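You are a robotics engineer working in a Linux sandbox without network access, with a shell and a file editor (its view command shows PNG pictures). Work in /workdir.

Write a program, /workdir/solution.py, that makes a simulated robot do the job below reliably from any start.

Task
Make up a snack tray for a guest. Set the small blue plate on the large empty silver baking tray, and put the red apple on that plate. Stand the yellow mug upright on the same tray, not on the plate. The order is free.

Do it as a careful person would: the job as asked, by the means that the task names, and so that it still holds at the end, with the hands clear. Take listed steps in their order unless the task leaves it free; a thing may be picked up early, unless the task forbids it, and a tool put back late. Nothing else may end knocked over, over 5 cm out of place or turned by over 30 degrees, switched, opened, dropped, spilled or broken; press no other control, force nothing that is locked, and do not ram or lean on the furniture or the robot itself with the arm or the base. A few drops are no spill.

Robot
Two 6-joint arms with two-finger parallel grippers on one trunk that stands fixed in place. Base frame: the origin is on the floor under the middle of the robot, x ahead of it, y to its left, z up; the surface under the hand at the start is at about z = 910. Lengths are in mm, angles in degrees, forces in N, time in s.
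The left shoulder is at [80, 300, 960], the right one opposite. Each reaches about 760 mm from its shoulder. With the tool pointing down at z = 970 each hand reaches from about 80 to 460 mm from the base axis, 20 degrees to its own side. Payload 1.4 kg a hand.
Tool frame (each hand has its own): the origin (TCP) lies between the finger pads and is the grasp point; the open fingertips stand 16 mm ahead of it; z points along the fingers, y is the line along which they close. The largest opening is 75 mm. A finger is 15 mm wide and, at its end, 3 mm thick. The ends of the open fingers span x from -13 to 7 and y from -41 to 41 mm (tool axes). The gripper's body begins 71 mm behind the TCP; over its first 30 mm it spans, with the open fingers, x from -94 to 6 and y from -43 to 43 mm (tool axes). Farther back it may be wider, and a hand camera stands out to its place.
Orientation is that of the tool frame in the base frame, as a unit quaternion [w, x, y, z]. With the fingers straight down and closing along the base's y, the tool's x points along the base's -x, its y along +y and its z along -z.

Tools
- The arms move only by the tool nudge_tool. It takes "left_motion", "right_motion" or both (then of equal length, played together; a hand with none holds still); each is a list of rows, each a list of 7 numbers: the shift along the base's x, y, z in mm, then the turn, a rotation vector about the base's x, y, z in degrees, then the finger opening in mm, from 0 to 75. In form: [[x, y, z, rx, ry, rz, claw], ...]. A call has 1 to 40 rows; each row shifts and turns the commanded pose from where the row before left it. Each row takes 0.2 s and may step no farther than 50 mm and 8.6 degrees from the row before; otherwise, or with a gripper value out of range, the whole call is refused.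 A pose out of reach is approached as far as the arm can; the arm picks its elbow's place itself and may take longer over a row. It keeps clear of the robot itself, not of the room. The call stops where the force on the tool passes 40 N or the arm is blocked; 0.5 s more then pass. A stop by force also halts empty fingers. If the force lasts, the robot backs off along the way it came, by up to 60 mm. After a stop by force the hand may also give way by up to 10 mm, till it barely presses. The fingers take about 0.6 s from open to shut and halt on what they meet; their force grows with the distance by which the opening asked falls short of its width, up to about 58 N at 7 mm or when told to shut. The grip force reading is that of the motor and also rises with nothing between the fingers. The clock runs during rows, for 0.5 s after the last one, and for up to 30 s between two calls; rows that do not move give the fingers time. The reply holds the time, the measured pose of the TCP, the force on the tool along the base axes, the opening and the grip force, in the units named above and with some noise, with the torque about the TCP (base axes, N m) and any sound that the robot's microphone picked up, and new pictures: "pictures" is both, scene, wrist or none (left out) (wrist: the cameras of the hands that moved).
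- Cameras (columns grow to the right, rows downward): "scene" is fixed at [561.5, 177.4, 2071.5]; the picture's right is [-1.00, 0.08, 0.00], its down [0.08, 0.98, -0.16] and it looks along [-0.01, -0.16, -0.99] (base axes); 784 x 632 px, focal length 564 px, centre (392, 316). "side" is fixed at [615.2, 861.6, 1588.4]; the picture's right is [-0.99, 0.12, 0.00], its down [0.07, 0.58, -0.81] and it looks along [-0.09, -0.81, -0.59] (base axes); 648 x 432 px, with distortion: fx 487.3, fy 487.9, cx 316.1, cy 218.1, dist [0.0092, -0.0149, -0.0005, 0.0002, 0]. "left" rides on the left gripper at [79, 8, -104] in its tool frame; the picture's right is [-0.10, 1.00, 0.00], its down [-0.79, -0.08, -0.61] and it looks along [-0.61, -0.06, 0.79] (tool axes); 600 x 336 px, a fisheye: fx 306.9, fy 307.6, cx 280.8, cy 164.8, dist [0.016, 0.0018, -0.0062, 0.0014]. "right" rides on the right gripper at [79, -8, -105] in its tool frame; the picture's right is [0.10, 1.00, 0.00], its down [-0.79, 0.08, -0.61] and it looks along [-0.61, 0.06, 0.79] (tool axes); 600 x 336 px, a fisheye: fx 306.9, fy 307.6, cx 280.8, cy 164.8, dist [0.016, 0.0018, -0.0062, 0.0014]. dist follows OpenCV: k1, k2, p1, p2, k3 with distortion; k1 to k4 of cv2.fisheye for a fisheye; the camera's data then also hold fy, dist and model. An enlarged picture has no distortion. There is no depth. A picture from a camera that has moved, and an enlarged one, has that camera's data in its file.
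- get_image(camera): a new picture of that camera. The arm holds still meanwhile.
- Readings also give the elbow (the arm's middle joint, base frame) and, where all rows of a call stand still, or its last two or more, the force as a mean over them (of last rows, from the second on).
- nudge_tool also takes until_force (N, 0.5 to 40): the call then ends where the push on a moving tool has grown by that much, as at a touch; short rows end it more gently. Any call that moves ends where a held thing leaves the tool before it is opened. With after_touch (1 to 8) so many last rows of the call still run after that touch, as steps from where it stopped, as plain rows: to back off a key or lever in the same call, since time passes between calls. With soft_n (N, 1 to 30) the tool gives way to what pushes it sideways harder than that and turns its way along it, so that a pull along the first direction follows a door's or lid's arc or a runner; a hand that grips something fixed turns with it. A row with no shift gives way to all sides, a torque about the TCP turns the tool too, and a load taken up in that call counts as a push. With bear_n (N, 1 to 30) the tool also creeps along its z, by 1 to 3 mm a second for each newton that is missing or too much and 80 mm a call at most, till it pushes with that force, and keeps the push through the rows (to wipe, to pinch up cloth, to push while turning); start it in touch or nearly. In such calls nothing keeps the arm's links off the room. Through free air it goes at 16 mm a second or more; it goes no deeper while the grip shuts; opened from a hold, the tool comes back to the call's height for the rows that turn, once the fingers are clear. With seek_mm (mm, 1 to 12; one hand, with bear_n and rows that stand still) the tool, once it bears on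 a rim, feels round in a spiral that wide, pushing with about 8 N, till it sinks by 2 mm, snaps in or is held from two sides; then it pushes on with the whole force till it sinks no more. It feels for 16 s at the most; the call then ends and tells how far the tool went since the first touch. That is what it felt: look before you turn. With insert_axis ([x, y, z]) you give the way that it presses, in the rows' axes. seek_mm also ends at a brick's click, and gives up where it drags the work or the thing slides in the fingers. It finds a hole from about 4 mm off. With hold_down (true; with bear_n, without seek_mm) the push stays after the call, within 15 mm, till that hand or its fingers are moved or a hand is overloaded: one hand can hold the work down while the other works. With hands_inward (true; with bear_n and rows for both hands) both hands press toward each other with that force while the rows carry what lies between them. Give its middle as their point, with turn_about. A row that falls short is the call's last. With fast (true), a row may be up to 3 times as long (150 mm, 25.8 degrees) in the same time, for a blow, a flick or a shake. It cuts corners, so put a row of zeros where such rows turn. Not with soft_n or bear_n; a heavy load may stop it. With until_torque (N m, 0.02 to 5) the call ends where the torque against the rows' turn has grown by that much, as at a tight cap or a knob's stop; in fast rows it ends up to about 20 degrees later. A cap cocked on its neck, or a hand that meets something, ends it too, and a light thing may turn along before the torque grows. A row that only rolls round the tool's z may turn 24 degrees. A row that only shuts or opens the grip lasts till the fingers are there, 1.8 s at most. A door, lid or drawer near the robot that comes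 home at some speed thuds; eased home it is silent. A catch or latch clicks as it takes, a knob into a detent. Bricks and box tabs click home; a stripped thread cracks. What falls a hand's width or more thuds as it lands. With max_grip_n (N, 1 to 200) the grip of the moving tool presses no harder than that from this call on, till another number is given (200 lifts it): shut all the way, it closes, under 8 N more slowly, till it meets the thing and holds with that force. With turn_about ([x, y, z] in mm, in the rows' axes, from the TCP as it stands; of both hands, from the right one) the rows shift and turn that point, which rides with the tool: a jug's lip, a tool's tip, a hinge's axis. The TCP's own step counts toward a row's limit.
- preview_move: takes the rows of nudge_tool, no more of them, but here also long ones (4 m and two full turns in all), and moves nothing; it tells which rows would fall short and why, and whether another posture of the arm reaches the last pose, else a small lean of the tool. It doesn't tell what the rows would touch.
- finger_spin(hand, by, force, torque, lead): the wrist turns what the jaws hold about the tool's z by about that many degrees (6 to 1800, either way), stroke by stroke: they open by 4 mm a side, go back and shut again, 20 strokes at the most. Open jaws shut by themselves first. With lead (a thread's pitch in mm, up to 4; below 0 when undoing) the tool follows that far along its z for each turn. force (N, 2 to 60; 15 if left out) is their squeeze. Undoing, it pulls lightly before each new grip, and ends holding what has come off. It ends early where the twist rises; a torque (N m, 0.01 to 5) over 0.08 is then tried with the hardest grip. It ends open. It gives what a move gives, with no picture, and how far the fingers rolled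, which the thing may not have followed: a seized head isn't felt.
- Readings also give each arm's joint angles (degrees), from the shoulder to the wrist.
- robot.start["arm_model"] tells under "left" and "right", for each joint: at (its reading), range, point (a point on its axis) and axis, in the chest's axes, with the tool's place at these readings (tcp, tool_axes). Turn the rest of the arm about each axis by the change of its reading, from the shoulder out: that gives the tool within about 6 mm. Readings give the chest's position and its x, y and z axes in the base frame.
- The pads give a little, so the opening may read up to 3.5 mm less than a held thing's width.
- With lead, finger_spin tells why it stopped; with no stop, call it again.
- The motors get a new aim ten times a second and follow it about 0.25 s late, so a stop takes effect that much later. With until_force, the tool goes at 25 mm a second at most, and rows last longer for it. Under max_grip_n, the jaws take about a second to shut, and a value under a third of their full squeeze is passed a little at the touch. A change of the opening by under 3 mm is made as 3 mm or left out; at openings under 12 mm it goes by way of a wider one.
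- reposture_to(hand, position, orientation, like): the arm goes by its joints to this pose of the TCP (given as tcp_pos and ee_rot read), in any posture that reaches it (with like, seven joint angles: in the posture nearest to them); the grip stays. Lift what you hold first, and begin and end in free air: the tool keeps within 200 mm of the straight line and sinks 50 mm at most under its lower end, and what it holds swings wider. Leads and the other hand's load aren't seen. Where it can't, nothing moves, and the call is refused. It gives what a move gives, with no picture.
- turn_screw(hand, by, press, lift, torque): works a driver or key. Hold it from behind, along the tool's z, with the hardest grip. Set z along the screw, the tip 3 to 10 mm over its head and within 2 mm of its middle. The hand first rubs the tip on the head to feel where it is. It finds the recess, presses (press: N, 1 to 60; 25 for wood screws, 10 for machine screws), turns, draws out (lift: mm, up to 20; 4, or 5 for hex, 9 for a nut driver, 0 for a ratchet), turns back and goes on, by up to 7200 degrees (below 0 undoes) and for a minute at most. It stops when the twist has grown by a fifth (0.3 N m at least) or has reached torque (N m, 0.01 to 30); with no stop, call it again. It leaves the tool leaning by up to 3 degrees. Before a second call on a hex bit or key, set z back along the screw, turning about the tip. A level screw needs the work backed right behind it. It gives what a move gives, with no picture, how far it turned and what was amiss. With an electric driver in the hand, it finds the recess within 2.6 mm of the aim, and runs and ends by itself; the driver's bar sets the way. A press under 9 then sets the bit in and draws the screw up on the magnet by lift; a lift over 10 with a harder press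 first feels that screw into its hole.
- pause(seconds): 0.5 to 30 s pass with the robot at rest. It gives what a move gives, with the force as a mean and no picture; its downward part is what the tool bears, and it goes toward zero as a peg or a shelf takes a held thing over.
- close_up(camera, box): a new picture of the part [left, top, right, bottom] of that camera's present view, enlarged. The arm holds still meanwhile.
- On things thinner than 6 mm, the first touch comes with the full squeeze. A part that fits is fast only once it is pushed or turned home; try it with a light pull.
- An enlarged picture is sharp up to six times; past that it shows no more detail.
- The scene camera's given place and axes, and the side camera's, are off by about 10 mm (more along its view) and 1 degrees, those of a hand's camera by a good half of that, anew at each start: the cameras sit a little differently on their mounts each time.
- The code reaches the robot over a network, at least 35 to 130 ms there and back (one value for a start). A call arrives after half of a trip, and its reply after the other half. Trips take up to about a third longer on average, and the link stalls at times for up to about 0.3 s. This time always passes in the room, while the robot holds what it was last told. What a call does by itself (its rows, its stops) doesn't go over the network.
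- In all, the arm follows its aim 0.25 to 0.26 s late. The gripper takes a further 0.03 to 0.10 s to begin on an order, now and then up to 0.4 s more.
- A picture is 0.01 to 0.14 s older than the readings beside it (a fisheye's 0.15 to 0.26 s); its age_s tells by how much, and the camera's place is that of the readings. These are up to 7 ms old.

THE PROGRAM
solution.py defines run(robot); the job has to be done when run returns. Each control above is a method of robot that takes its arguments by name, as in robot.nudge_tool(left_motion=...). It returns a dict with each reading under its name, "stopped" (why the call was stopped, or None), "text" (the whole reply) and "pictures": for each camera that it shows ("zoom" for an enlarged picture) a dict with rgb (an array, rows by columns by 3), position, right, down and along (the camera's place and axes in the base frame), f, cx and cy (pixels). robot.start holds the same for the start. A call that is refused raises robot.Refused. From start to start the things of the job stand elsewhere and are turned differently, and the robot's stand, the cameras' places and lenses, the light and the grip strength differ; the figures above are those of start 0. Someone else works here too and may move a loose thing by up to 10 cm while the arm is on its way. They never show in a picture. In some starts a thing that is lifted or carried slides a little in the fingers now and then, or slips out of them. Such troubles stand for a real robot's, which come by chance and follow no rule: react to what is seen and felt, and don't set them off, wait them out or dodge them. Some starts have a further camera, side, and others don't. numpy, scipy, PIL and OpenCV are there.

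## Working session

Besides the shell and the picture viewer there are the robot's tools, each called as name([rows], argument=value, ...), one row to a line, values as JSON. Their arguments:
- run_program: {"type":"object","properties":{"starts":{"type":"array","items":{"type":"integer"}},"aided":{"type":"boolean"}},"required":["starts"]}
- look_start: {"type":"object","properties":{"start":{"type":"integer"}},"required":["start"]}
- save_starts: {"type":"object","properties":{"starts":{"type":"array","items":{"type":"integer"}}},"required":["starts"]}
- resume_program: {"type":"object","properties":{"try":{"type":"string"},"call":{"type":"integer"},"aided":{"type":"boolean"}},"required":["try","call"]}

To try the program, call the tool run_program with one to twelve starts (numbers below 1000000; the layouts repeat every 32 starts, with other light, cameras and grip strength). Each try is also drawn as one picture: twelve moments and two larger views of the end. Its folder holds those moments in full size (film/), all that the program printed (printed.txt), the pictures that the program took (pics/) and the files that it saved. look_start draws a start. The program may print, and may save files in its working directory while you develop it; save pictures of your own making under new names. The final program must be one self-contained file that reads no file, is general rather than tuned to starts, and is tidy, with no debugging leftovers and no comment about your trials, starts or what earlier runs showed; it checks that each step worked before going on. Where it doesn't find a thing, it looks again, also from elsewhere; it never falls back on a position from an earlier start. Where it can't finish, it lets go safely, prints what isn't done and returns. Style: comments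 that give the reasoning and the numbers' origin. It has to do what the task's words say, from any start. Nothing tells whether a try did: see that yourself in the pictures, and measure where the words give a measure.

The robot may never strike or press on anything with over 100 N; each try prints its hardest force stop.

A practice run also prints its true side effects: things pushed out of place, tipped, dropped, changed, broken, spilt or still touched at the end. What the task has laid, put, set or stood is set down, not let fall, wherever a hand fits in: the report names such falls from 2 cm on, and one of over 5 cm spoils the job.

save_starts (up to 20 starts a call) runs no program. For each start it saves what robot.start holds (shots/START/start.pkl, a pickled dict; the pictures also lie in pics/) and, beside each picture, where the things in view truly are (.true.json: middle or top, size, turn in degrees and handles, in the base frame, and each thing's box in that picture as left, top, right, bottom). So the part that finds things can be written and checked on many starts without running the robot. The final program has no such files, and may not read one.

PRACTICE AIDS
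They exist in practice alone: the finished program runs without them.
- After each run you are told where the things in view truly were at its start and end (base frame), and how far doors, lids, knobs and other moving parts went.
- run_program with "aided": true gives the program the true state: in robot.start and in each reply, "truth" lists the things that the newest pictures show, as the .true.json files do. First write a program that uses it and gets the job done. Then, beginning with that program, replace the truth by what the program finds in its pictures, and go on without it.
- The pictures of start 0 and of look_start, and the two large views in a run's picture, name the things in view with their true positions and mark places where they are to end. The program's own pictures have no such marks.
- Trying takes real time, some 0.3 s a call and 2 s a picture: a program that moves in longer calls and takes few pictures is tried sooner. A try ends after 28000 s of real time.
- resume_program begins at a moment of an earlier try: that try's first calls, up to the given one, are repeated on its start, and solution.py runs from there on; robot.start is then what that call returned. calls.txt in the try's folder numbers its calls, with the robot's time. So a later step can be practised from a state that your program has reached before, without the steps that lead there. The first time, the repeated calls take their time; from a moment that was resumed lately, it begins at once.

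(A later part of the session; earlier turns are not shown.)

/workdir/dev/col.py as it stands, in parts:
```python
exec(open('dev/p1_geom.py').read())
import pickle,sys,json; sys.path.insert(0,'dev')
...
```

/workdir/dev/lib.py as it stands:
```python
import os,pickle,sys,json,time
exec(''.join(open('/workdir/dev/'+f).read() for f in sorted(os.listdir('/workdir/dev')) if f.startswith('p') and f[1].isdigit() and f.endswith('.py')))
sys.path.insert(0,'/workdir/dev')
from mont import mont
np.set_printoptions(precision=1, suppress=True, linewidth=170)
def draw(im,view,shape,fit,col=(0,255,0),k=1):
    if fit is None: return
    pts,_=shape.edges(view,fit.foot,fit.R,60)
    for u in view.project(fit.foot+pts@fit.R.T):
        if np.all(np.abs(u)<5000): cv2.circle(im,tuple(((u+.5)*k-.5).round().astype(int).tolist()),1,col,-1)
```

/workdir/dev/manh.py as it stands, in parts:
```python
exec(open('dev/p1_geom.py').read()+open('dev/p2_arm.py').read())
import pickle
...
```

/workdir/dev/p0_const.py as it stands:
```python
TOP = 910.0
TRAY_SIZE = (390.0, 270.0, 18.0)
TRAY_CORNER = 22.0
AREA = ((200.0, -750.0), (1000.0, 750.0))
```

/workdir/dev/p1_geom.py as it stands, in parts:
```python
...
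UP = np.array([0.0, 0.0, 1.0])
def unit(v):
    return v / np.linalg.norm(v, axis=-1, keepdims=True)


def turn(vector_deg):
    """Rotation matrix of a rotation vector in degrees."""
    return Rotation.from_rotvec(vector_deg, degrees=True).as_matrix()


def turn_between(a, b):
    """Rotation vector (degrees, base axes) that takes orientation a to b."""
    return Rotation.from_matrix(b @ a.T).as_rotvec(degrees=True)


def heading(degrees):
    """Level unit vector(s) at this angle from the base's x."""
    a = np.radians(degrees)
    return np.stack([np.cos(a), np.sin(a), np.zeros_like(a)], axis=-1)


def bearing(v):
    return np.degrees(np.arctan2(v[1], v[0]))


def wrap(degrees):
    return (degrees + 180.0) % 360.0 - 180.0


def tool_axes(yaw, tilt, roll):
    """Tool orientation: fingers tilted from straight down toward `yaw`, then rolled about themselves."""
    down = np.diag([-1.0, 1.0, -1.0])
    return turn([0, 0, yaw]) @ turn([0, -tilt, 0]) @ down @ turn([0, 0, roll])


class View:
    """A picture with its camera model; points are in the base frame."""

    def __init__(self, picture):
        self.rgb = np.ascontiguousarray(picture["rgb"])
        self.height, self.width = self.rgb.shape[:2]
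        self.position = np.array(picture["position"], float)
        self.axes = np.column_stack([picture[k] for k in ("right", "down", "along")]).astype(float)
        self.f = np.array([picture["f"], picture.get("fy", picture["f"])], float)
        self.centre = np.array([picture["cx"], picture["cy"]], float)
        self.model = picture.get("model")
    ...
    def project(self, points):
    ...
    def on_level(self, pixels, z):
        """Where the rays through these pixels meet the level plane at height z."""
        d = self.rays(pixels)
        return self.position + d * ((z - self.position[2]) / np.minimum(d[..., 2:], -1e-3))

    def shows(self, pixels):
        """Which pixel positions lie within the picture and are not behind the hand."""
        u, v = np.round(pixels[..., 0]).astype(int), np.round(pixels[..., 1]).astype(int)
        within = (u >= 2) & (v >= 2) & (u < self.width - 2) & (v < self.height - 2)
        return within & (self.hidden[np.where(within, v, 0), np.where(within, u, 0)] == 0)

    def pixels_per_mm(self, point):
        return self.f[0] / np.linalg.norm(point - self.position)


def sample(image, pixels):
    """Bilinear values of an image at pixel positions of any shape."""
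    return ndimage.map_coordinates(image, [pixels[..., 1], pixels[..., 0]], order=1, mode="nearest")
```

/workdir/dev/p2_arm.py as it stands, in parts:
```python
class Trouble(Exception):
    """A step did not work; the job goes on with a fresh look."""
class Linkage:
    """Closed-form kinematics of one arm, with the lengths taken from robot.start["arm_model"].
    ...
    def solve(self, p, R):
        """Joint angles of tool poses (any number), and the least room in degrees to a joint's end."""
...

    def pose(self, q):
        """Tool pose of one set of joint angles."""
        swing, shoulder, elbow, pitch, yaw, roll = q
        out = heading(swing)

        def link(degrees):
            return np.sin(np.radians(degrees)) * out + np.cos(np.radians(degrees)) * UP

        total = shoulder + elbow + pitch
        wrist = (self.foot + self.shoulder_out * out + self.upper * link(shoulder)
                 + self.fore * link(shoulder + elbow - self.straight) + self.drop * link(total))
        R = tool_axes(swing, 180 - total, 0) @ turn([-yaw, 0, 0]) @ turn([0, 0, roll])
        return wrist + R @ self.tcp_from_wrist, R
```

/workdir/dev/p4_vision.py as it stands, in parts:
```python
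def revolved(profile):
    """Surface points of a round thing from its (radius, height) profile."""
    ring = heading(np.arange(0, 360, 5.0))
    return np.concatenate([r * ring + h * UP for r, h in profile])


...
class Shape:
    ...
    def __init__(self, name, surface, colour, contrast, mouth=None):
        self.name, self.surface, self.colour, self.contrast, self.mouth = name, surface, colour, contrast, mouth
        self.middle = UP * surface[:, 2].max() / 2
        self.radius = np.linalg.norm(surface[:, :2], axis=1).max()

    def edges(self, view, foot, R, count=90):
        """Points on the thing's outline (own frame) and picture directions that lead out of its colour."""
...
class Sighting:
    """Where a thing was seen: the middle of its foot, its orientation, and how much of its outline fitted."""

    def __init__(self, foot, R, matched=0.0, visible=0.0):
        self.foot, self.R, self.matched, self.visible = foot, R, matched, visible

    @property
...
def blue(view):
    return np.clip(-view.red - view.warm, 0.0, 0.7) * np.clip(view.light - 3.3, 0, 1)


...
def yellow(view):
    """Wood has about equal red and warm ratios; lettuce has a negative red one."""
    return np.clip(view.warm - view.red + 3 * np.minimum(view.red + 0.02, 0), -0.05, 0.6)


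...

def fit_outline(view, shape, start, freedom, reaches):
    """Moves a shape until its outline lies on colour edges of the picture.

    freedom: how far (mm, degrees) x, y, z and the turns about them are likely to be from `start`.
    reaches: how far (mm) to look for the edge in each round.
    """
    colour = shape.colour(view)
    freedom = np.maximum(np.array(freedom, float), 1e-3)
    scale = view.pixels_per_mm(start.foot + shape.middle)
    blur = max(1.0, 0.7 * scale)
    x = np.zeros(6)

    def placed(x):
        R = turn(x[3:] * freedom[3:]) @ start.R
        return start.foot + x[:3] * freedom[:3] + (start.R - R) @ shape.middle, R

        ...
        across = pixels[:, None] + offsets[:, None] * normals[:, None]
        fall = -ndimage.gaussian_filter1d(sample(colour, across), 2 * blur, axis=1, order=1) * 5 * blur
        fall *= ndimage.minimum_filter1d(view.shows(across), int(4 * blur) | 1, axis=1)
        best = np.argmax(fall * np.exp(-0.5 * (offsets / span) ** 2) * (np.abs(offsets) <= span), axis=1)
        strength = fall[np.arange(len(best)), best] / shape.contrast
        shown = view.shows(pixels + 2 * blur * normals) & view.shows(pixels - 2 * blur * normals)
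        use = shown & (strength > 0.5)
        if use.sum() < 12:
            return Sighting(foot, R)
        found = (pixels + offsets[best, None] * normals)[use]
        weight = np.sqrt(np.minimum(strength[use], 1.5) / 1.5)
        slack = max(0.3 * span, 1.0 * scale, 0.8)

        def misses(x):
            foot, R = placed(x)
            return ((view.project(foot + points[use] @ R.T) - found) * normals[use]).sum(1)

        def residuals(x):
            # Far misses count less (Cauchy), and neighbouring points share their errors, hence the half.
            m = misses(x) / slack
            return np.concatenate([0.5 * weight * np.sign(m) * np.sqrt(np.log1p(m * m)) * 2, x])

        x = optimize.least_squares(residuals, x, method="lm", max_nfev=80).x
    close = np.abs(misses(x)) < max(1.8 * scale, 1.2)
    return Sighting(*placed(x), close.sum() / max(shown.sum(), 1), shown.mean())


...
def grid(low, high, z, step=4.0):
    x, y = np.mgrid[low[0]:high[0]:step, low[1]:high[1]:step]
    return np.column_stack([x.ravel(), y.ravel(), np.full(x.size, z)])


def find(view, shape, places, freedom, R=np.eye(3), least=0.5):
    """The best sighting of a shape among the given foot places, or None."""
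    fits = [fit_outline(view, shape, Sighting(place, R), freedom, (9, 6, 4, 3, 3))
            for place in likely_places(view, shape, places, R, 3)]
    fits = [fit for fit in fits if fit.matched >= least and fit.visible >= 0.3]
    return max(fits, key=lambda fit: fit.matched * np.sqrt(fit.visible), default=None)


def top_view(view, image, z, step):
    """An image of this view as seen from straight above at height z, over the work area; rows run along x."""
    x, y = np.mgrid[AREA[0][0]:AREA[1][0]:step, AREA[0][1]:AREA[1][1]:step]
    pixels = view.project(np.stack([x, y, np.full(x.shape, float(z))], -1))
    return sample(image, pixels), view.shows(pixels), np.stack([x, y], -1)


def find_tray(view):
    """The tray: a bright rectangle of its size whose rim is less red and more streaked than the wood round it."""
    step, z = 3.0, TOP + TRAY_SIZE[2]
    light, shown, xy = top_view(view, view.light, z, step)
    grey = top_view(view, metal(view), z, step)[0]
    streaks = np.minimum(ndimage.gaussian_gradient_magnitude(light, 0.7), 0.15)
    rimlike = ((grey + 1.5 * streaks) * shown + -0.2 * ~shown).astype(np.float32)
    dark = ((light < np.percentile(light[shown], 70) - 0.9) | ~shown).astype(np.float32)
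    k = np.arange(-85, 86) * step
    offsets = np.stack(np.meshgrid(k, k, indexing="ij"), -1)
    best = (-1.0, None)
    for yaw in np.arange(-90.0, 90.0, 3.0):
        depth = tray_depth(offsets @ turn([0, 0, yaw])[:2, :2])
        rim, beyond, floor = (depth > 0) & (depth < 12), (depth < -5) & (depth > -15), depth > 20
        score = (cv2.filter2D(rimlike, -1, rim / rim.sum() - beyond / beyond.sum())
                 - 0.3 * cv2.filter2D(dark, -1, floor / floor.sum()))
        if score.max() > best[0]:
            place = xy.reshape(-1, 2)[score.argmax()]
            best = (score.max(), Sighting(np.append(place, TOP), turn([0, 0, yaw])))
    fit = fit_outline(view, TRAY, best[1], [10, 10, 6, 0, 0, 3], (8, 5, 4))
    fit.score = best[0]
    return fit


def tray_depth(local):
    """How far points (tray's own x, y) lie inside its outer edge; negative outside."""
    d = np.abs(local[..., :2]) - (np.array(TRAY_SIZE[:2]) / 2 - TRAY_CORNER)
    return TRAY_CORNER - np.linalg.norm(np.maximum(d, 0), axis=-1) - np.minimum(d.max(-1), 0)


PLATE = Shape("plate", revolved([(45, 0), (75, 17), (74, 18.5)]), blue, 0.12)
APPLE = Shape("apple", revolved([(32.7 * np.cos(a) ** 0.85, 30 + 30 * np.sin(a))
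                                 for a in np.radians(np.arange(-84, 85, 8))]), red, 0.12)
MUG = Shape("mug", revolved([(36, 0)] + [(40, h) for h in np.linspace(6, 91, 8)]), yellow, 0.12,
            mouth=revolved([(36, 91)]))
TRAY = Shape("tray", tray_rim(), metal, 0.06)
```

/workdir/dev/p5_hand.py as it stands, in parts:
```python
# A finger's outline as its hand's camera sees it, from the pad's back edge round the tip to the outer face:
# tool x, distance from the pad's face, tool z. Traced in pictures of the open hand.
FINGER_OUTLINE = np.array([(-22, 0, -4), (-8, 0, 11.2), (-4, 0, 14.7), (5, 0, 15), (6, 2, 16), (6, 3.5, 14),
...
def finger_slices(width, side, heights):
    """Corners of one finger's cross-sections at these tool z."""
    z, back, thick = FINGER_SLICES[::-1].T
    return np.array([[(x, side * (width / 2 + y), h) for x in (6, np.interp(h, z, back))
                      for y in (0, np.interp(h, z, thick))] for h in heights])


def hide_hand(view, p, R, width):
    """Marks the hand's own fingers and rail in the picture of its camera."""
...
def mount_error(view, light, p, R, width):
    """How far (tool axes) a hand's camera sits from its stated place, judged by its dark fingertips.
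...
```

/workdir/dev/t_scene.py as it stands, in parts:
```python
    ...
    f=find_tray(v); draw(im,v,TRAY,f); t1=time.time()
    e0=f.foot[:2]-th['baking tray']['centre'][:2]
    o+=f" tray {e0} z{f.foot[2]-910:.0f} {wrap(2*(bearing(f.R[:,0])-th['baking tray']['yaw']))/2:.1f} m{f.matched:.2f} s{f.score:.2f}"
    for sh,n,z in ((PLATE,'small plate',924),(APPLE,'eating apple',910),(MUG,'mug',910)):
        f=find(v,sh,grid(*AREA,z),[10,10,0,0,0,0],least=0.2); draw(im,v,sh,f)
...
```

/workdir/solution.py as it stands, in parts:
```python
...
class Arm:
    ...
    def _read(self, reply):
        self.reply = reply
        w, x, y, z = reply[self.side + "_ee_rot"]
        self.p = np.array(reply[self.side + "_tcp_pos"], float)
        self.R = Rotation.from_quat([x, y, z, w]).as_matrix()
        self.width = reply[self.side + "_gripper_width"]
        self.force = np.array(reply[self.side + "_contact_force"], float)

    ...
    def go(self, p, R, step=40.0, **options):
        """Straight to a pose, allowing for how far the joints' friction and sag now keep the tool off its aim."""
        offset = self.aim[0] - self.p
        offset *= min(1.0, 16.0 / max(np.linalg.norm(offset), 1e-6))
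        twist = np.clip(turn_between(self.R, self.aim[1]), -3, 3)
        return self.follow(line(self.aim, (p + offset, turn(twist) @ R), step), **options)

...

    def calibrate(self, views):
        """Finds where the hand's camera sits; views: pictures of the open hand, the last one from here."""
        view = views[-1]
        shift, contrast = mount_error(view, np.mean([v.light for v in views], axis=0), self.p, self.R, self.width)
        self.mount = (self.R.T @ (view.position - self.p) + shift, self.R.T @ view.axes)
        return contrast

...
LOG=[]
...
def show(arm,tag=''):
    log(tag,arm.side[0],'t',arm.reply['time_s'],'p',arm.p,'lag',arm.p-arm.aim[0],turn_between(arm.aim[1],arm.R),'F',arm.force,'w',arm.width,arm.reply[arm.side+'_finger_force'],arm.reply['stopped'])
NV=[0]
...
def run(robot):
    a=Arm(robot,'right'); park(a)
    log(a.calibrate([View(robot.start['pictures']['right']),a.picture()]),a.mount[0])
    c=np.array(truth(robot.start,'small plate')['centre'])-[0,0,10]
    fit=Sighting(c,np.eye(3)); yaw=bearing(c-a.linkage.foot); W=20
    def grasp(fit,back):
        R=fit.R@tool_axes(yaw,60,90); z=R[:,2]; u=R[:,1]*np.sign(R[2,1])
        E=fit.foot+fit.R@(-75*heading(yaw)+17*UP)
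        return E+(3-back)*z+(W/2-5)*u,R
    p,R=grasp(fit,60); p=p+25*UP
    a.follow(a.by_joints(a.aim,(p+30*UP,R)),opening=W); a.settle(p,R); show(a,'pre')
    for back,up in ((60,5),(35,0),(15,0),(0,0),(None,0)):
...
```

View /workdir/view/a.png

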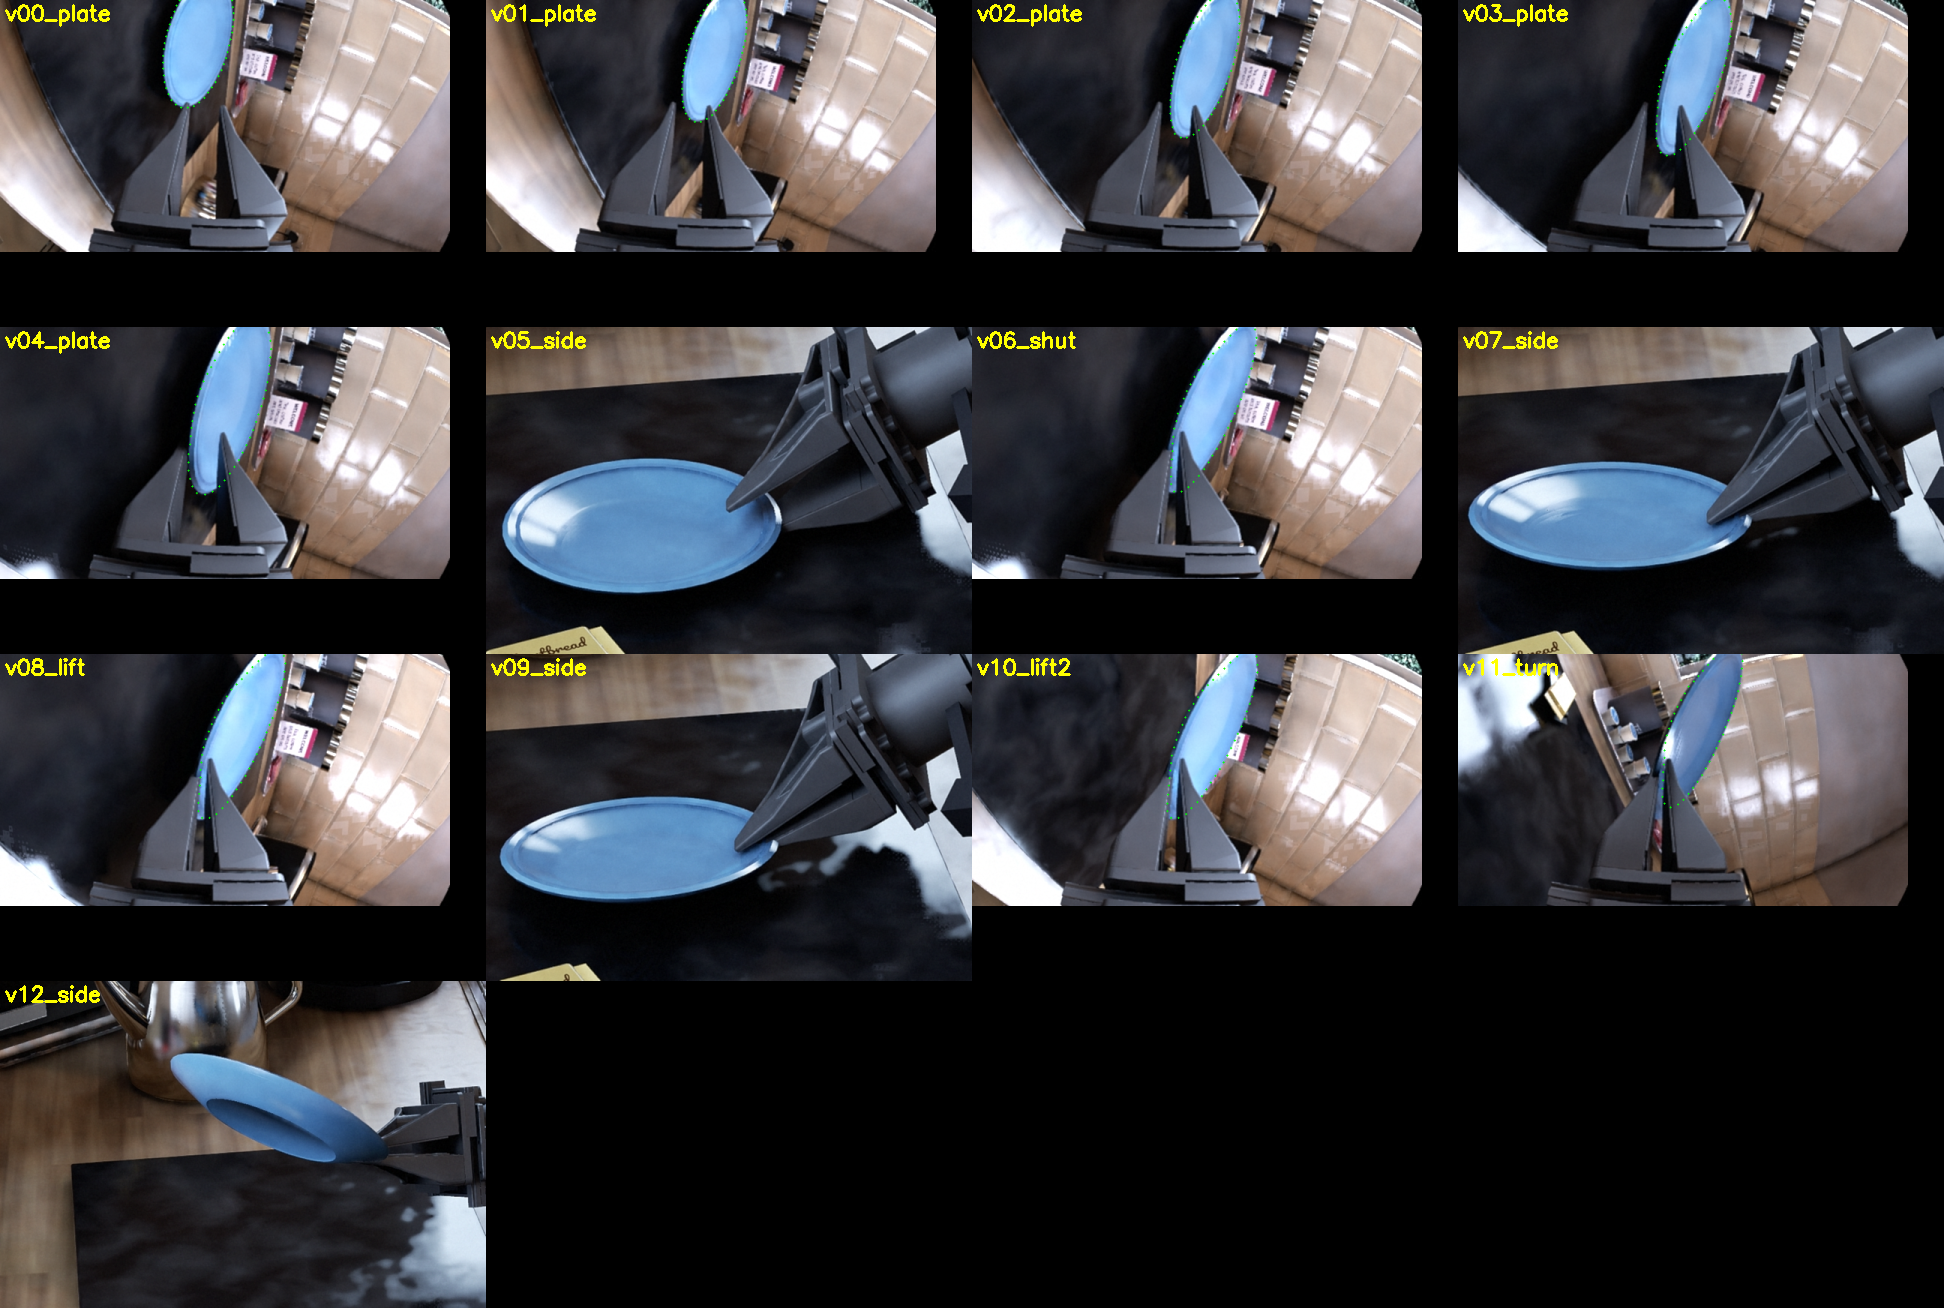

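```bash
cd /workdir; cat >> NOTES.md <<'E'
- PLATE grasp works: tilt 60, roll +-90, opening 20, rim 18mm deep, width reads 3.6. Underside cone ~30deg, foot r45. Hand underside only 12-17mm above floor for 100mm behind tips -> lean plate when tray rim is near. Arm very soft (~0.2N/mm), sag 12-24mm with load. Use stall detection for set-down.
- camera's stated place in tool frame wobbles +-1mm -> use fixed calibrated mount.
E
python3 - <<'E'
s=open('dev/p2_arm.py').read()
i=s.index('    def pose(self, q):')
s=s[:i]+'''    def joints(self, q):
        """Places of the elbow, the pitch joint and the wrist's middle."""
        out = heading(q[..., 0])

        def link(degrees):
            a = np.radians(degrees)[..., None]
            return np.sin(a) * out + np.cos(a) * UP

        elbow = self.foot + self.shoulder_out * out + self.upper * link(q[..., 1])
        pitch = elbow + self.fore * link(q[..., 1] + q[..., 2] - self.straight)
        return elbow, pitch, pitch + self.drop * link(q[..., 1:4].sum(-1))

    def pose(self, q):
        """Tool pose of one set of joint angles."""
        q = np.asarray(q, float)
        R = tool_axes(q[0], 180 - q[1:4].sum(), 0) @ turn([-q[4], 0, 0]) @ turn([0, 0, q[5]])
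        return self.joints(q)[2] + R @ self.tcp_from_wrist, R

    def nearest(self, p, R):
        """This pose, or the nearest that is within reach when drawn toward the shoulder and tilted outward."""
        out = heading(bearing(p - self.foot))
        draw, tilt = (g.ravel() for g in np.meshgrid(np.arange(0, 61, 4.0), np.arange(0, 31, 2.0)))
        ps, Rs = p - draw[:, None] * out, turn(tilt[:, None] * np.cross(out, UP)) @ R
        best = np.argmin(draw + 2 * tilt + 100 * np.maximum(2 - self.solve(ps, Rs)[1], 0))
        return ps[best], Rs[best]
'''
open('dev/p2_arm.py','w').write(s)
s=open('dev/p1_geom.py').read()
s=s.replace('''    down = np.diag([-1.0, 1.0, -1.0])
    return turn([0, 0, yaw]) @ turn([0, -tilt, 0]) @ down @ turn([0, 0, roll])
''','''    down = np.diag([-1.0, 1.0, -1.0])
    return (turn(np.multiply.outer(yaw, UP)) @ turn(np.multiply.outer(tilt, [0, -1, 0])) @ down
            @ turn(np.multiply.outer(roll, UP)))


def combinations(*values):
    """Every combination of the given values, as flat arrays."""
    return [g.ravel() for g in np.meshgrid(*values, indexing="ij")]


def apart(a, b):
    """Level distance between points."""
    return np.linalg.norm((a - b)[..., :2], axis=-1)
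''')
open('dev/p1_geom.py','w').write(s)
s=open('dev/p4_vision.py').read()
s=s.replace("revolved([(45, 0), (75, 17), (74, 18.5)])","revolved([(75, 17.5)])").replace("np.clip(view.light - 3.3, 0, 1)","np.clip(view.light - 3.6, 0, 1)")
s=s.replace("self.middle = UP * surface[:, 2].max() / 2","self.middle = UP * (surface[:, 2].max() + surface[:, 2].min()) / 2")
s=s.replace('''    fit = fit_outline(view, TRAY, best[1], [10, 10, 6, 0, 0, 3], (8, 5, 4))
    fit.score = best[0]
    return fit
''','''    # The tray scores 0.15 or more where it is in full view, anything else about half of that.
    return fit_outline(view, TRAY, best[1], [10, 10, height_freedom, 0, 0, 3], (8, 5, 4)) if best[0] > 0.09 else None
''').replace("def find_tray(view):","def find_tray(view, height_freedom=0):")
s=s.replace('''def top_view(''','''def turned_to_handle(view, mug):
    """The mug's sighting with its x along the handle, and how clearly (0 to about 1) the handle shows."""
    ways = heading(np.arange(0, 360, 5.0))
    loop = HANDLE[:, :1] * ways[:, None] + HANDLE[:, 1:] * UP
    pixels = view.project(mug.foot + loop @ mug.R.T)
    body = np.zeros_like(view.hidden)
    outline = view.project(mug.foot + (MUG.surface * [1.1, 1.1, 1]) @ mug.R.T)
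    cv2.fillConvexPoly(body, cv2.convexHull(outline.round().astype(np.int32)), 1)
    shown = view.shows(pixels) & (sample(body, pixels) == 0)
    size = int(4 * view.pixels_per_mm(mug.foot)) | 1
    colour = sample(cv2.dilate(yellow(view), np.ones((size, size), np.uint8)), pixels)
    wood = np.median(colour[shown]) if shown.any() else 0.0
    # What is hidden may be the handle: it counts a little, so that it wins where no handle shows.
    score = np.where(shown, np.minimum((colour - wood) / 0.3, 1.0), 0.25).mean(1)
    score = ndimage.gaussian_filter1d(score, 1.0, mode="wrap")
    return Sighting(mug.foot, mug.R @ turn([0, 0, 5.0 * score.argmax()]), mug.matched, mug.visible), score.max()


def find_clutter(view, known):
    """Upright cylinders (x, y, radius, top) over the green and yellow things that are not part of the job."""
    step = 4.0
    tint, shown, xy = top_view(view, view.warm - view.red, TOP + 25, step)
    light = top_view(view, view.light, TOP + 25, step)[0]
    coloured = (tint > np.median(tint[shown]) + 0.22) & (light > 3.9) & shown
    for thing in known:
        coloured &= apart(xy, thing.foot[:2]) > (100 if thing.shape is MUG else 40)
    coloured = ndimage.binary_dilation(ndimage.binary_opening(coloured), iterations=1)
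    # The lettuce is 46 mm high; the two biscuits on their board end lower than that.
    return [(x, y, 7.0, TOP + 46) for x, y in xy[::2, ::2][coloured[::2, ::2]]]


def top_view(''')
s=s.replace('''    def __init__(self, foot, R, matched=0.0, visible=0.0):
        self.foot, self.R, self.matched, self.visible = foot, R, matched, visible
''','''    def __init__(self, shape, foot, R, matched=0.0, visible=0.0):
        self.shape, self.foot, self.R, self.matched, self.visible = shape, foot, R, matched, visible

    def shifted(self, offset):
        return Sighting(self.shape, self.foot + offset, self.R, self.matched, self.visible)
''')
s=s.replace("Sighting(foot, R)","Sighting(shape, foot, R)").replace("Sighting(*placed(x),","Sighting(shape, *placed(x),").replace("fit_outline(view, shape, Sighting(place, R),","fit_outline(view, Sighting(shape, place, R),").replace("Sighting(np.append(place, TOP)","Sighting(TRAY, np.append(place, TOP)").replace("Sighting(mug.foot,","Sighting(MUG, mug.foot,").replace("fit_outline(view, TRAY, best[1]","fit_outline(view, best[1]").replace("def fit_outline(view, shape, start,","def fit_outline(view, start,")
s=s.replace('''    colour = shape.colour(view)
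    freedom = ''','''    shape = start.shape
    colour = shape.colour(view)
    freedom = ''')
s+='''# The middle line of the mug's handle: distance from the mug's axis, height.
HANDLE = np.array([(50, 78), (59, 77), (67, 71), (71, 60), (71, 48), (68, 36), (60, 26), (50, 22)], float)
'''
open('dev/p4_vision.py','w').write(s)
E
cat > dev/p3_motion.py <<'E'


def eased(count):
    """Fractions of a move, one a row, that start and end gently."""
    t = np.arange(1, count + 1) / count
    return t if count < 4 else 0.4 * t + 0.6 * (1 - np.cos(np.pi * t)) / 2


def length_in_rows(a, b, step):
    """Rows that a move between two poses takes at `step` mm a row; the eased middle is 1.35 times the mean."""
    degrees = min(8.0, step / 4 + 2)
    return 1.35 * max(np.linalg.norm(b[0] - a[0]) / step, np.linalg.norm(turn_between(a[1], b[1])) / degrees)


def line(a, b, step):
    """Poses along the straight way from pose a to pose b."""
    rv = turn_between(a[1], b[1])
    count = int(np.ceil(length_in_rows(a, b, step) - 1e-3))
    return [(a[0] + t * (b[0] - a[0]), turn(t * rv) @ a[1]) for t in (eased(count) if count > 0 else [])]


class Arm:
    """One arm: its readings, its moves and its camera.

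    The joints are soft, so each lags its command by a friction angle against its last motion and by the sag under
    a load. Moves name the poses that the readings should show; both lags are added to the commands.
    """

    # Half the play between a joint's rest coming from one side and from the other, in degrees, taken on the low side.
    FRICTION = np.array([0.15, 0.5, 0.3, 0.25, 0.3, 0.25])

    def __init__(self, robot, side):
        self.robot, self.side = robot, side
        self.linkage = Linkage(robot.start["arm_model"][side], np.array(robot.start["chest position"]))
        self._read(robot.start)
        self.aim = self.pose
        self.play, self.sag = np.zeros(6), np.zeros(6)
        self.opening = OPEN
        self.mount = None
        self.offset = np.zeros(3)       # where this hand sees a thing, less where the scene camera sees it

    @property
    def pose(self):
        return self.p, self.R

    def _read(self, reply):
        self.reply = reply
        w, x, y, z = reply[self.side + "_ee_rot"]
        self.p = np.array(reply[self.side + "_tcp_pos"], float)
        self.R = Rotation.from_quat([x, y, z, w]).as_matrix()
        self.q = self.linkage.solve(self.p, self.R)[0]
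        self.width = reply[self.side + "_gripper_width"]

    def _play(self, aims, wait=0, **options):
        """Sends commanded poses as rows (50 mm and 8.6 degrees at most, 40 a call), then `wait` still rows."""
        rows, last = [], self.aim
        for aim in aims:
            step = np.concatenate([aim[0] - last[0], turn_between(last[1], aim[1])])
            parts = int(max(np.linalg.norm(step[:3]) / 49.0, np.linalg.norm(step[3:]) / 8.5)) + 1
            rows += [[*(step / parts).tolist(), float(self.opening)]] * parts
            last = aim
        rows += [[0.0] * 6 + [float(self.opening)]] * wait
        for first in range(0, len(rows), 40):
            self._read(self.robot.nudge_tool(**{self.side + "_motion": rows[first:first + 40]}, **options))
            if self.reply["stopped"] or "out of reach" in self.reply["text"]:
                self.aim, self.play = self.pose, np.zeros(6)
                raise Trouble(f"the {self.side} arm stopped: {self.reply['stopped'] or 'out of reach'}")
        self.aim = last

    def follow(self, poses, learn=True):
        """Moves through poses; with learn, what is left of the lag afterwards counts as sag from then on."""
        aims, last = [], self.q
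        for pose in poses:
            q = self.linkage.solve(*pose)[0]
            self.play = np.clip(self.play + (q - last) / 0.1, -1, 1)
            aimed = np.clip(q + self.sag + self.FRICTION * self.play, self.linkage.low, self.linkage.high)
            aims.append(self.linkage.pose(aimed))
            last = q
        self._play(aims)
        if learn:
            lag = self.linkage.solve(*self.aim)[0] - self.q
            self.sag = np.clip(lag - self.FRICTION * self.play, -7, 7)

    def settle(self, p, R, within=1.5, step=20.0, tries=3):
        """Goes straight to a pose and corrects until the readings agree with it."""
        for _ in range(tries):
            if np.linalg.norm(self.p - p) < within and np.linalg.norm(turn_between(self.R, R)) < within:
                break
            self.follow(line(self.pose, (p, R), step))

    def relax(self):
        """Commands the present pose, so that the arm neither bears a load nor presses on anything."""
        self.play, self.sag = np.zeros(6), np.zeros(6)
        self._play(line(self.aim, self.pose, 8.0))

    def grip(self, opening, **options):
        self.opening = opening
        self._play([], wait=2, **options)

    def by_joints(self, a, b, step):
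        """Poses from a to b with all joints turning evenly, so that every one is within reach."""
        qa, qb = self.linkage.solve(*a)[0], self.linkage.solve(*b)[0]
        coarse = [self.linkage.pose(qa + t * (qb - qa)) for t in np.linspace(0, 1, 5)]
        count = int(sum(length_in_rows(u, v, step) for u, v in zip(coarse, coarse[1:]))) + 1
        return [self.linkage.pose(qa + t * (qb - qa)) for t in eased(count)]

    def picture(self):
        # The still row lets the arm come to rest: a fisheye's picture is up to 0.26 s older than the readings.
        self._play([], wait=1, pictures="wrist")
        return View(self.reply["pictures"][self.side])

    def calibrate(self, views):
        """Finds where the hand's camera sits; views: pictures of the open hand, the last one from here."""
        view = views[-1]
        shift, contrast = mount_error(view, np.mean([v.light for v in views], axis=0), self.p, self.R, self.width)
        self.mount = (self.R.T @ (view.position - self.p) + shift, self.R.T @ view.axes)
        return contrast

    def look(self):
        """A picture of the hand's camera, placed by the calibrated mount, with the hand masked out."""
        view = self.picture()
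        view.position, view.axes = self.p + self.R @ self.mount[0], self.R @ self.mount[1]
        hide_hand(view, self.p, self.R, self.width)
        return view
E
cat >> dev/p5_hand.py <<'E'


def hand_balls(width):
    """The hand as balls in the tool frame: middles and radii. Fingers and rail are given by surface points."""
    fingers = [finger_slices(width, side, [15, 4, -8, -21, -34, -48, -56, -71]) for side in (-1, 1)]
    fingers += [(f[3:, :2] + f[3:, 2:]) / 2 for f in fingers]
    rail = np.column_stack(combinations([-94, -69, -44, -19, 6], [-43, 43], [-71, -86, -101]))
    ends = np.column_stack(combinations([-94, 6], [-15, 15], [-71, -101]))
    points = np.concatenate([f.reshape(-1, 3) for f in fingers] + [rail, ends])
    # The motor lies on the roll axis, 44 mm beside the TCP; the camera is a 20 mm cube on a stalk.
    balls = np.array([(-44, 0, -120, 36), (-44, 0, -145, 36), (-44, 0, -170, 36), (15, 0, -128, 10),
                      (48, 0, -118, 12), (82, 8, -108, 17), (82, -8, -108, 17)], float)
    return np.concatenate([points, balls[:, :3]]), np.append(np.zeros(len(points)), balls[:, 3])
E
cat > dev/p6_plan.py <<'E'


class Table:
    """What stands on the worktop, as one camera sees it."""

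    def __init__(self, tray, things, clutter, floor=TOP):
        self.tray, self.things, self.clutter, self.floor = tray, things, np.reshape(clutter, (-1, 4)), floor

    def shifted(self, offset):
        return Table(self.tray.shifted(offset), {s: t.shifted(offset) for s, t in self.things.items()},
                     self.clutter + [offset[0], offset[1], 0, offset[2]], self.floor + offset[2])

    def without(self, shape):
        return Table(self.tray, {s: t for s, t in self.things.items() if s is not shape}, self.clutter, self.floor)

    def depth(self, points):
        """How far points lie inside the tray's outer edge."""
        return tray_depth((points - self.tray.foot) @ self.tray.R)

    def cylinders(self):
        """Upright cylinders (x, y, radius, top) that hold everything but the tray."""
        rows = [(*t.foot[:2], s.radius, t.foot[2] + s.surface[:, 2].max()) for s, t in self.things.items()]
        if MUG in self.things:
            mug = self.things[MUG]
            rows += [(*(mug.foot + r * mug.R[:, 0])[:2], 10.0, mug.foot[2] + 84) for r in (52, 67)]
        return np.concatenate([np.reshape(rows, (-1, 4)), self.clutter])

    def gap(self, points, floor=True):
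        """Distance from each point to the nearest thing, the tray's rim or (with floor) the worktop."""

        def to_block(beside, above):
            return np.hypot(np.maximum(beside, 0), np.maximum(above, 0)) + np.minimum(np.maximum(beside, above), 0)

        flat = points.reshape(-1, 3)
        depth = self.depth(flat)
        gap = to_block(np.maximum(-depth, depth - TRAY_WALL), flat[:, 2] - self.floor - TRAY_SIZE[2])
        if floor:
            gap = np.minimum(gap, flat[:, 2] - self.floor)
        for x, y, radius, top in self.cylinders():
            near = np.flatnonzero((flat[:, 2] < top + 60) & (np.abs(flat[:, 1] - y) < radius + 60))
            beside = np.hypot(flat[near, 0] - x, flat[near, 1] - y) - radius
            gap[near] = np.minimum(gap[near], to_block(beside, flat[near, 2] - top))
        return gap.reshape(points.shape[:-1])


class Load:
    """A thing in the hand: its foot and orientation in the tool frame."""

    def __init__(self, thing, p, R):
        self.shape, self.foot, self.axes = thing.shape, R.T @ (thing.foot - p), R.T @ thing.R

    def at(self, p, R):
        return Sighting(self.shape, p + R @ self.foot, R @ self.axes)

    def underside(self):
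        """Points (tool frame) that would touch first when it is carried."""
        ring = heading(np.arange(0, 360, 30.0))
        points = np.concatenate([r * ring + h * UP for r, h in UNDERSIDES[self.shape]])
        if self.shape is MUG:
            points = np.concatenate([points, [(r + 5, 0, h - 5) for r, h in HANDLE[3:]]])
        return self.foot + points @ self.axes.T


# (radius, height) rings of each thing's lower side; the first is the ring it stands on.
UNDERSIDES = {PLATE: [(45, 0), (60, 8), (75, 16)], APPLE: [(12, 0), (26, 10), (33, 28)], MUG: [(37, 0), (40, 45)]}


def shortfall(value, wanted):
    """Cost of having less than a wanted margin: 0 with all of it, 1 with none, steeply more below none."""
    return (np.maximum(wanted - value, 0) / wanted) ** 2 + 2.0 * np.maximum(-value, 0)


def clearance(arm, p, R, width, table, floor=True):
    """For each tool pose, the least distance from the hand, wrist and forearm to anything on the worktop."""
    middles, radii = hand_balls(width)
    hand = p[:, None] + middles @ R.transpose(0, 2, 1)
    elbow, pitch, _ = arm.linkage.joints(arm.linkage.solve(p, R)[0])
    forearm = elbow[:, None] + np.linspace(0, 1, 7)[:, None] * (pitch - elbow)[:, None]
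    return np.minimum((table.gap(hand, floor) - radii).min(1), table.gap(forearm).min(1) - 40)


def cheapest(arm, p, R, way, cost, width, table, wanted, floor=True, keep=400):
    """Adds to each pose's cost its want of reach and of clearance, there and along `way`; sorts by the sum."""
    stations = [p + t * way for t in (0.0, 0.33, 0.66, 1.0)]
    cost = cost + 2 * shortfall(arm.linkage.solve(p, R)[1], 14) + shortfall(arm.linkage.solve(stations[-1], R)[1], 8)
    order = np.argsort(cost)[:keep]
    gap = np.min([clearance(arm, s[order], R[order], width, table, floor) for s in stations], axis=0)
    cost = cost[order] + 3 * shortfall(gap, wanted)
    return order[np.argsort(cost)], np.sort(cost)


class Grasp:
    """A way to take a thing: the tool's pose and way back out, relative to the thing's foot and upright."""

    def __init__(self, offset, R, way, opening, cost):
        self.offset, self.R, self.way, self.opening, self.cost = offset, R, way, opening, cost

    def pose(self, thing, back=0.0):
        """Tool pose `back` mm before the grasp. A thing that stands flat shows the hand which way is truly up."""
        lean = turn(np.degrees(np.cross(UP, thing.R[:, 2])))
        return thing.foot + lean @ (self.offset + back * self.way), lean @ self.R


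def way_out(shape, R):
    """Direction in which the hand leaves a thing: back along the fingers, from the mug's rim more upward."""
    return unit(UP - R[..., 2]) if shape is MUG else -R[..., 2]


def grasps(arm, thing, table):
    """Ways to take a thing, the best first; of those with about the same tilt only the best."""
    ahead = bearing(thing.foot - arm.linkage.foot)
    shape = thing.shape
    if shape is PLATE:
        # The rim is a cone that slopes by 30 degrees: one finger goes under it at that slope, 18 mm deep and
        # 5 mm below it. The pads' middle is 5 mm off the TCP, and a rim that is held off its middle rolls.
        yaw, tilt, roll = combinations(ahead + np.arange(-70, 71, 7.0), [60.0], [-90.0, 90.0])
        R = tool_axes(yaw, tilt, roll)
        across = R[..., 1] * np.sign(R[:, 2:, 1])
        offset = -75 * heading(yaw) + 17 * UP + 3 * R[..., 2] + (OPENINGS[PLATE] / 2 - 5) * across + 5 * R[..., 0]
        cost, kind = ((yaw - ahead) / 70) ** 2, roll
    elif shape is MUG:
        # The mug is wider than the fingers open, so they pinch its wall where it runs along their tilt, with the
        # tips 24 mm below the rim. The inner finger's edges then meet the rim evenly on both sides.
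        yaw, tilt, side = combinations(ahead + np.arange(-70, 71, 10.0), np.arange(10, 59, 4.0), [-1.0, 1.0])
        R = tool_axes(yaw, tilt, 0 * yaw)
        middle = 24 * (np.tan(np.radians(45 - tilt)) - np.tan(np.radians(tilt))) / 2
        offset = 38 * heading(yaw + 90 * side) + (92 - 24) * UP - 0.7 * middle[:, None] * heading(yaw) - 15 * R[..., 2]
        from_handle = np.abs(wrap(yaw + 90 * side - bearing(thing.R[:, 0])))
        cost = ((yaw - ahead) / 100) ** 2 + ((tilt - 20) / 30) ** 2 + shortfall(from_handle - 35, 40)
        kind = 2 * tilt + side
    else:
        # The apple is 64 to 67 mm wide and the fingers open 75: they go round its middle. At a stretch the tips do.
        yaw, tilt, roll, reach = combinations(ahead + np.arange(-60, 61, 10.0), np.arange(16, 69, 3.0),
                                              np.arange(-50, 51, 10.0), [-3.0, 3.0, 8.0])
        R = tool_axes(yaw, tilt, roll)
        offset = 31 * UP + np.where(reach < 0, 6, 2)[:, None] * R[..., 0] - reach[:, None] * R[..., 2]
        cost = ((yaw - ahead) / 120) ** 2 + ((tilt - 25) / 80) ** 2 + (roll / 90) ** 2 + ((reach + 3) / 16) ** 2
        kind = tilt
    way = way_out(shape, R)
    order, cost = cheapest(arm, thing.foot + offset, R, LOOKS[shape][0] * way, cost, OPENINGS[shape],
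                           table.without(shape), 14, floor=shape is not PLATE, keep=2500)
    firsts = np.sort(np.unique(kind[order], return_index=True)[1])
    return [Grasp(offset[order[k]], R[order[k]], way[order[k]], OPENINGS[shape], cost[k]) for k in firsts]


def tray_spots(table, least_depth):
    """Places on the tray's floor, 10 mm apart, at least so far inside its outer edge."""
    x, y = combinations(np.arange(-190, 191, 10.0), np.arange(-130, 131, 10.0))
    spots = table.tray.foot + np.column_stack([x, y, np.full(x.size, TRAY_FLOOR)]) @ table.tray.R.T
    return spots[table.depth(spots) >= least_depth]


def mug_spot_cost(table, spots, plates, shoulder, apple_follows):
    """Cost of the mug at each spot (columns) with the plate at each of its places (rows)."""
    beside = apart(spots, plates[:, None]) - PLATE.radius - MUG.radius
    cost = (2 * shortfall(beside - 6, 30) + 2 * shortfall(table.depth(spots) - TRAY_WALL - MUG.radius - 4, 26)
            + (np.maximum(apart(spots, shoulder) - 470, 0) / 150) ** 2)
    if apple_follows:
        # The hand that brings the apple lies low over the 220 mm between the plate and its shoulder.
        toward = unit((shoulder - plates) * [1, 1, 0])[:, None]
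        along = np.clip(((spots - plates[:, None]) * toward).sum(-1), 0, 220)
        aside = apart(spots, plates[:, None] + along[..., None] * toward)
        cost = cost + (np.maximum(110 - aside, 0) / 110) ** 2 * (1 + apart(plates, shoulder) ** 6 / 600.0 ** 6)[:, None]
    return cost


def spots_for(shape, table, shoulder, mug_first):
    """Places where a thing may be set down, and their costs; shoulder: that of the arm for the mug and apple."""
    if shape is APPLE:
        # The plate's floor is flat for 45 mm round its middle, so the apple may stand a little toward the arm.
        plate = table.things[PLATE].foot
        off = np.array([0.0, 8.0, 16.0])
        return plate + PLATE_FLOOR * UP + off[:, None] * unit((shoulder - plate) * [1, 1, 0]), (off / 22) ** 2
    mug_spots = tray_spots(table, TRAY_WALL + MUG.radius + 6)
    if shape is MUG:
        spots = mug_spots
        cost = mug_spot_cost(table, spots, table.things[PLATE].foot[None], shoulder, mug_first)[0]
    else:
        spots = tray_spots(table, PLATE.radius + 14)
        cost = (1.5 * shortfall(table.depth(spots) - PLATE.radius - 10, 30)
                + (np.maximum(apart(spots, shoulder) - 560, 0) / 100) ** 2
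                + mug_spot_cost(table, mug_spots, spots, shoulder, mug_first).min(1))
    for x, y, radius, _ in table.without(shape).without(PLATE).cylinders():
        cost = cost + 2 * shortfall(apart(spots, np.array([x, y, 0])) - radius - shape.radius - 5, 20)
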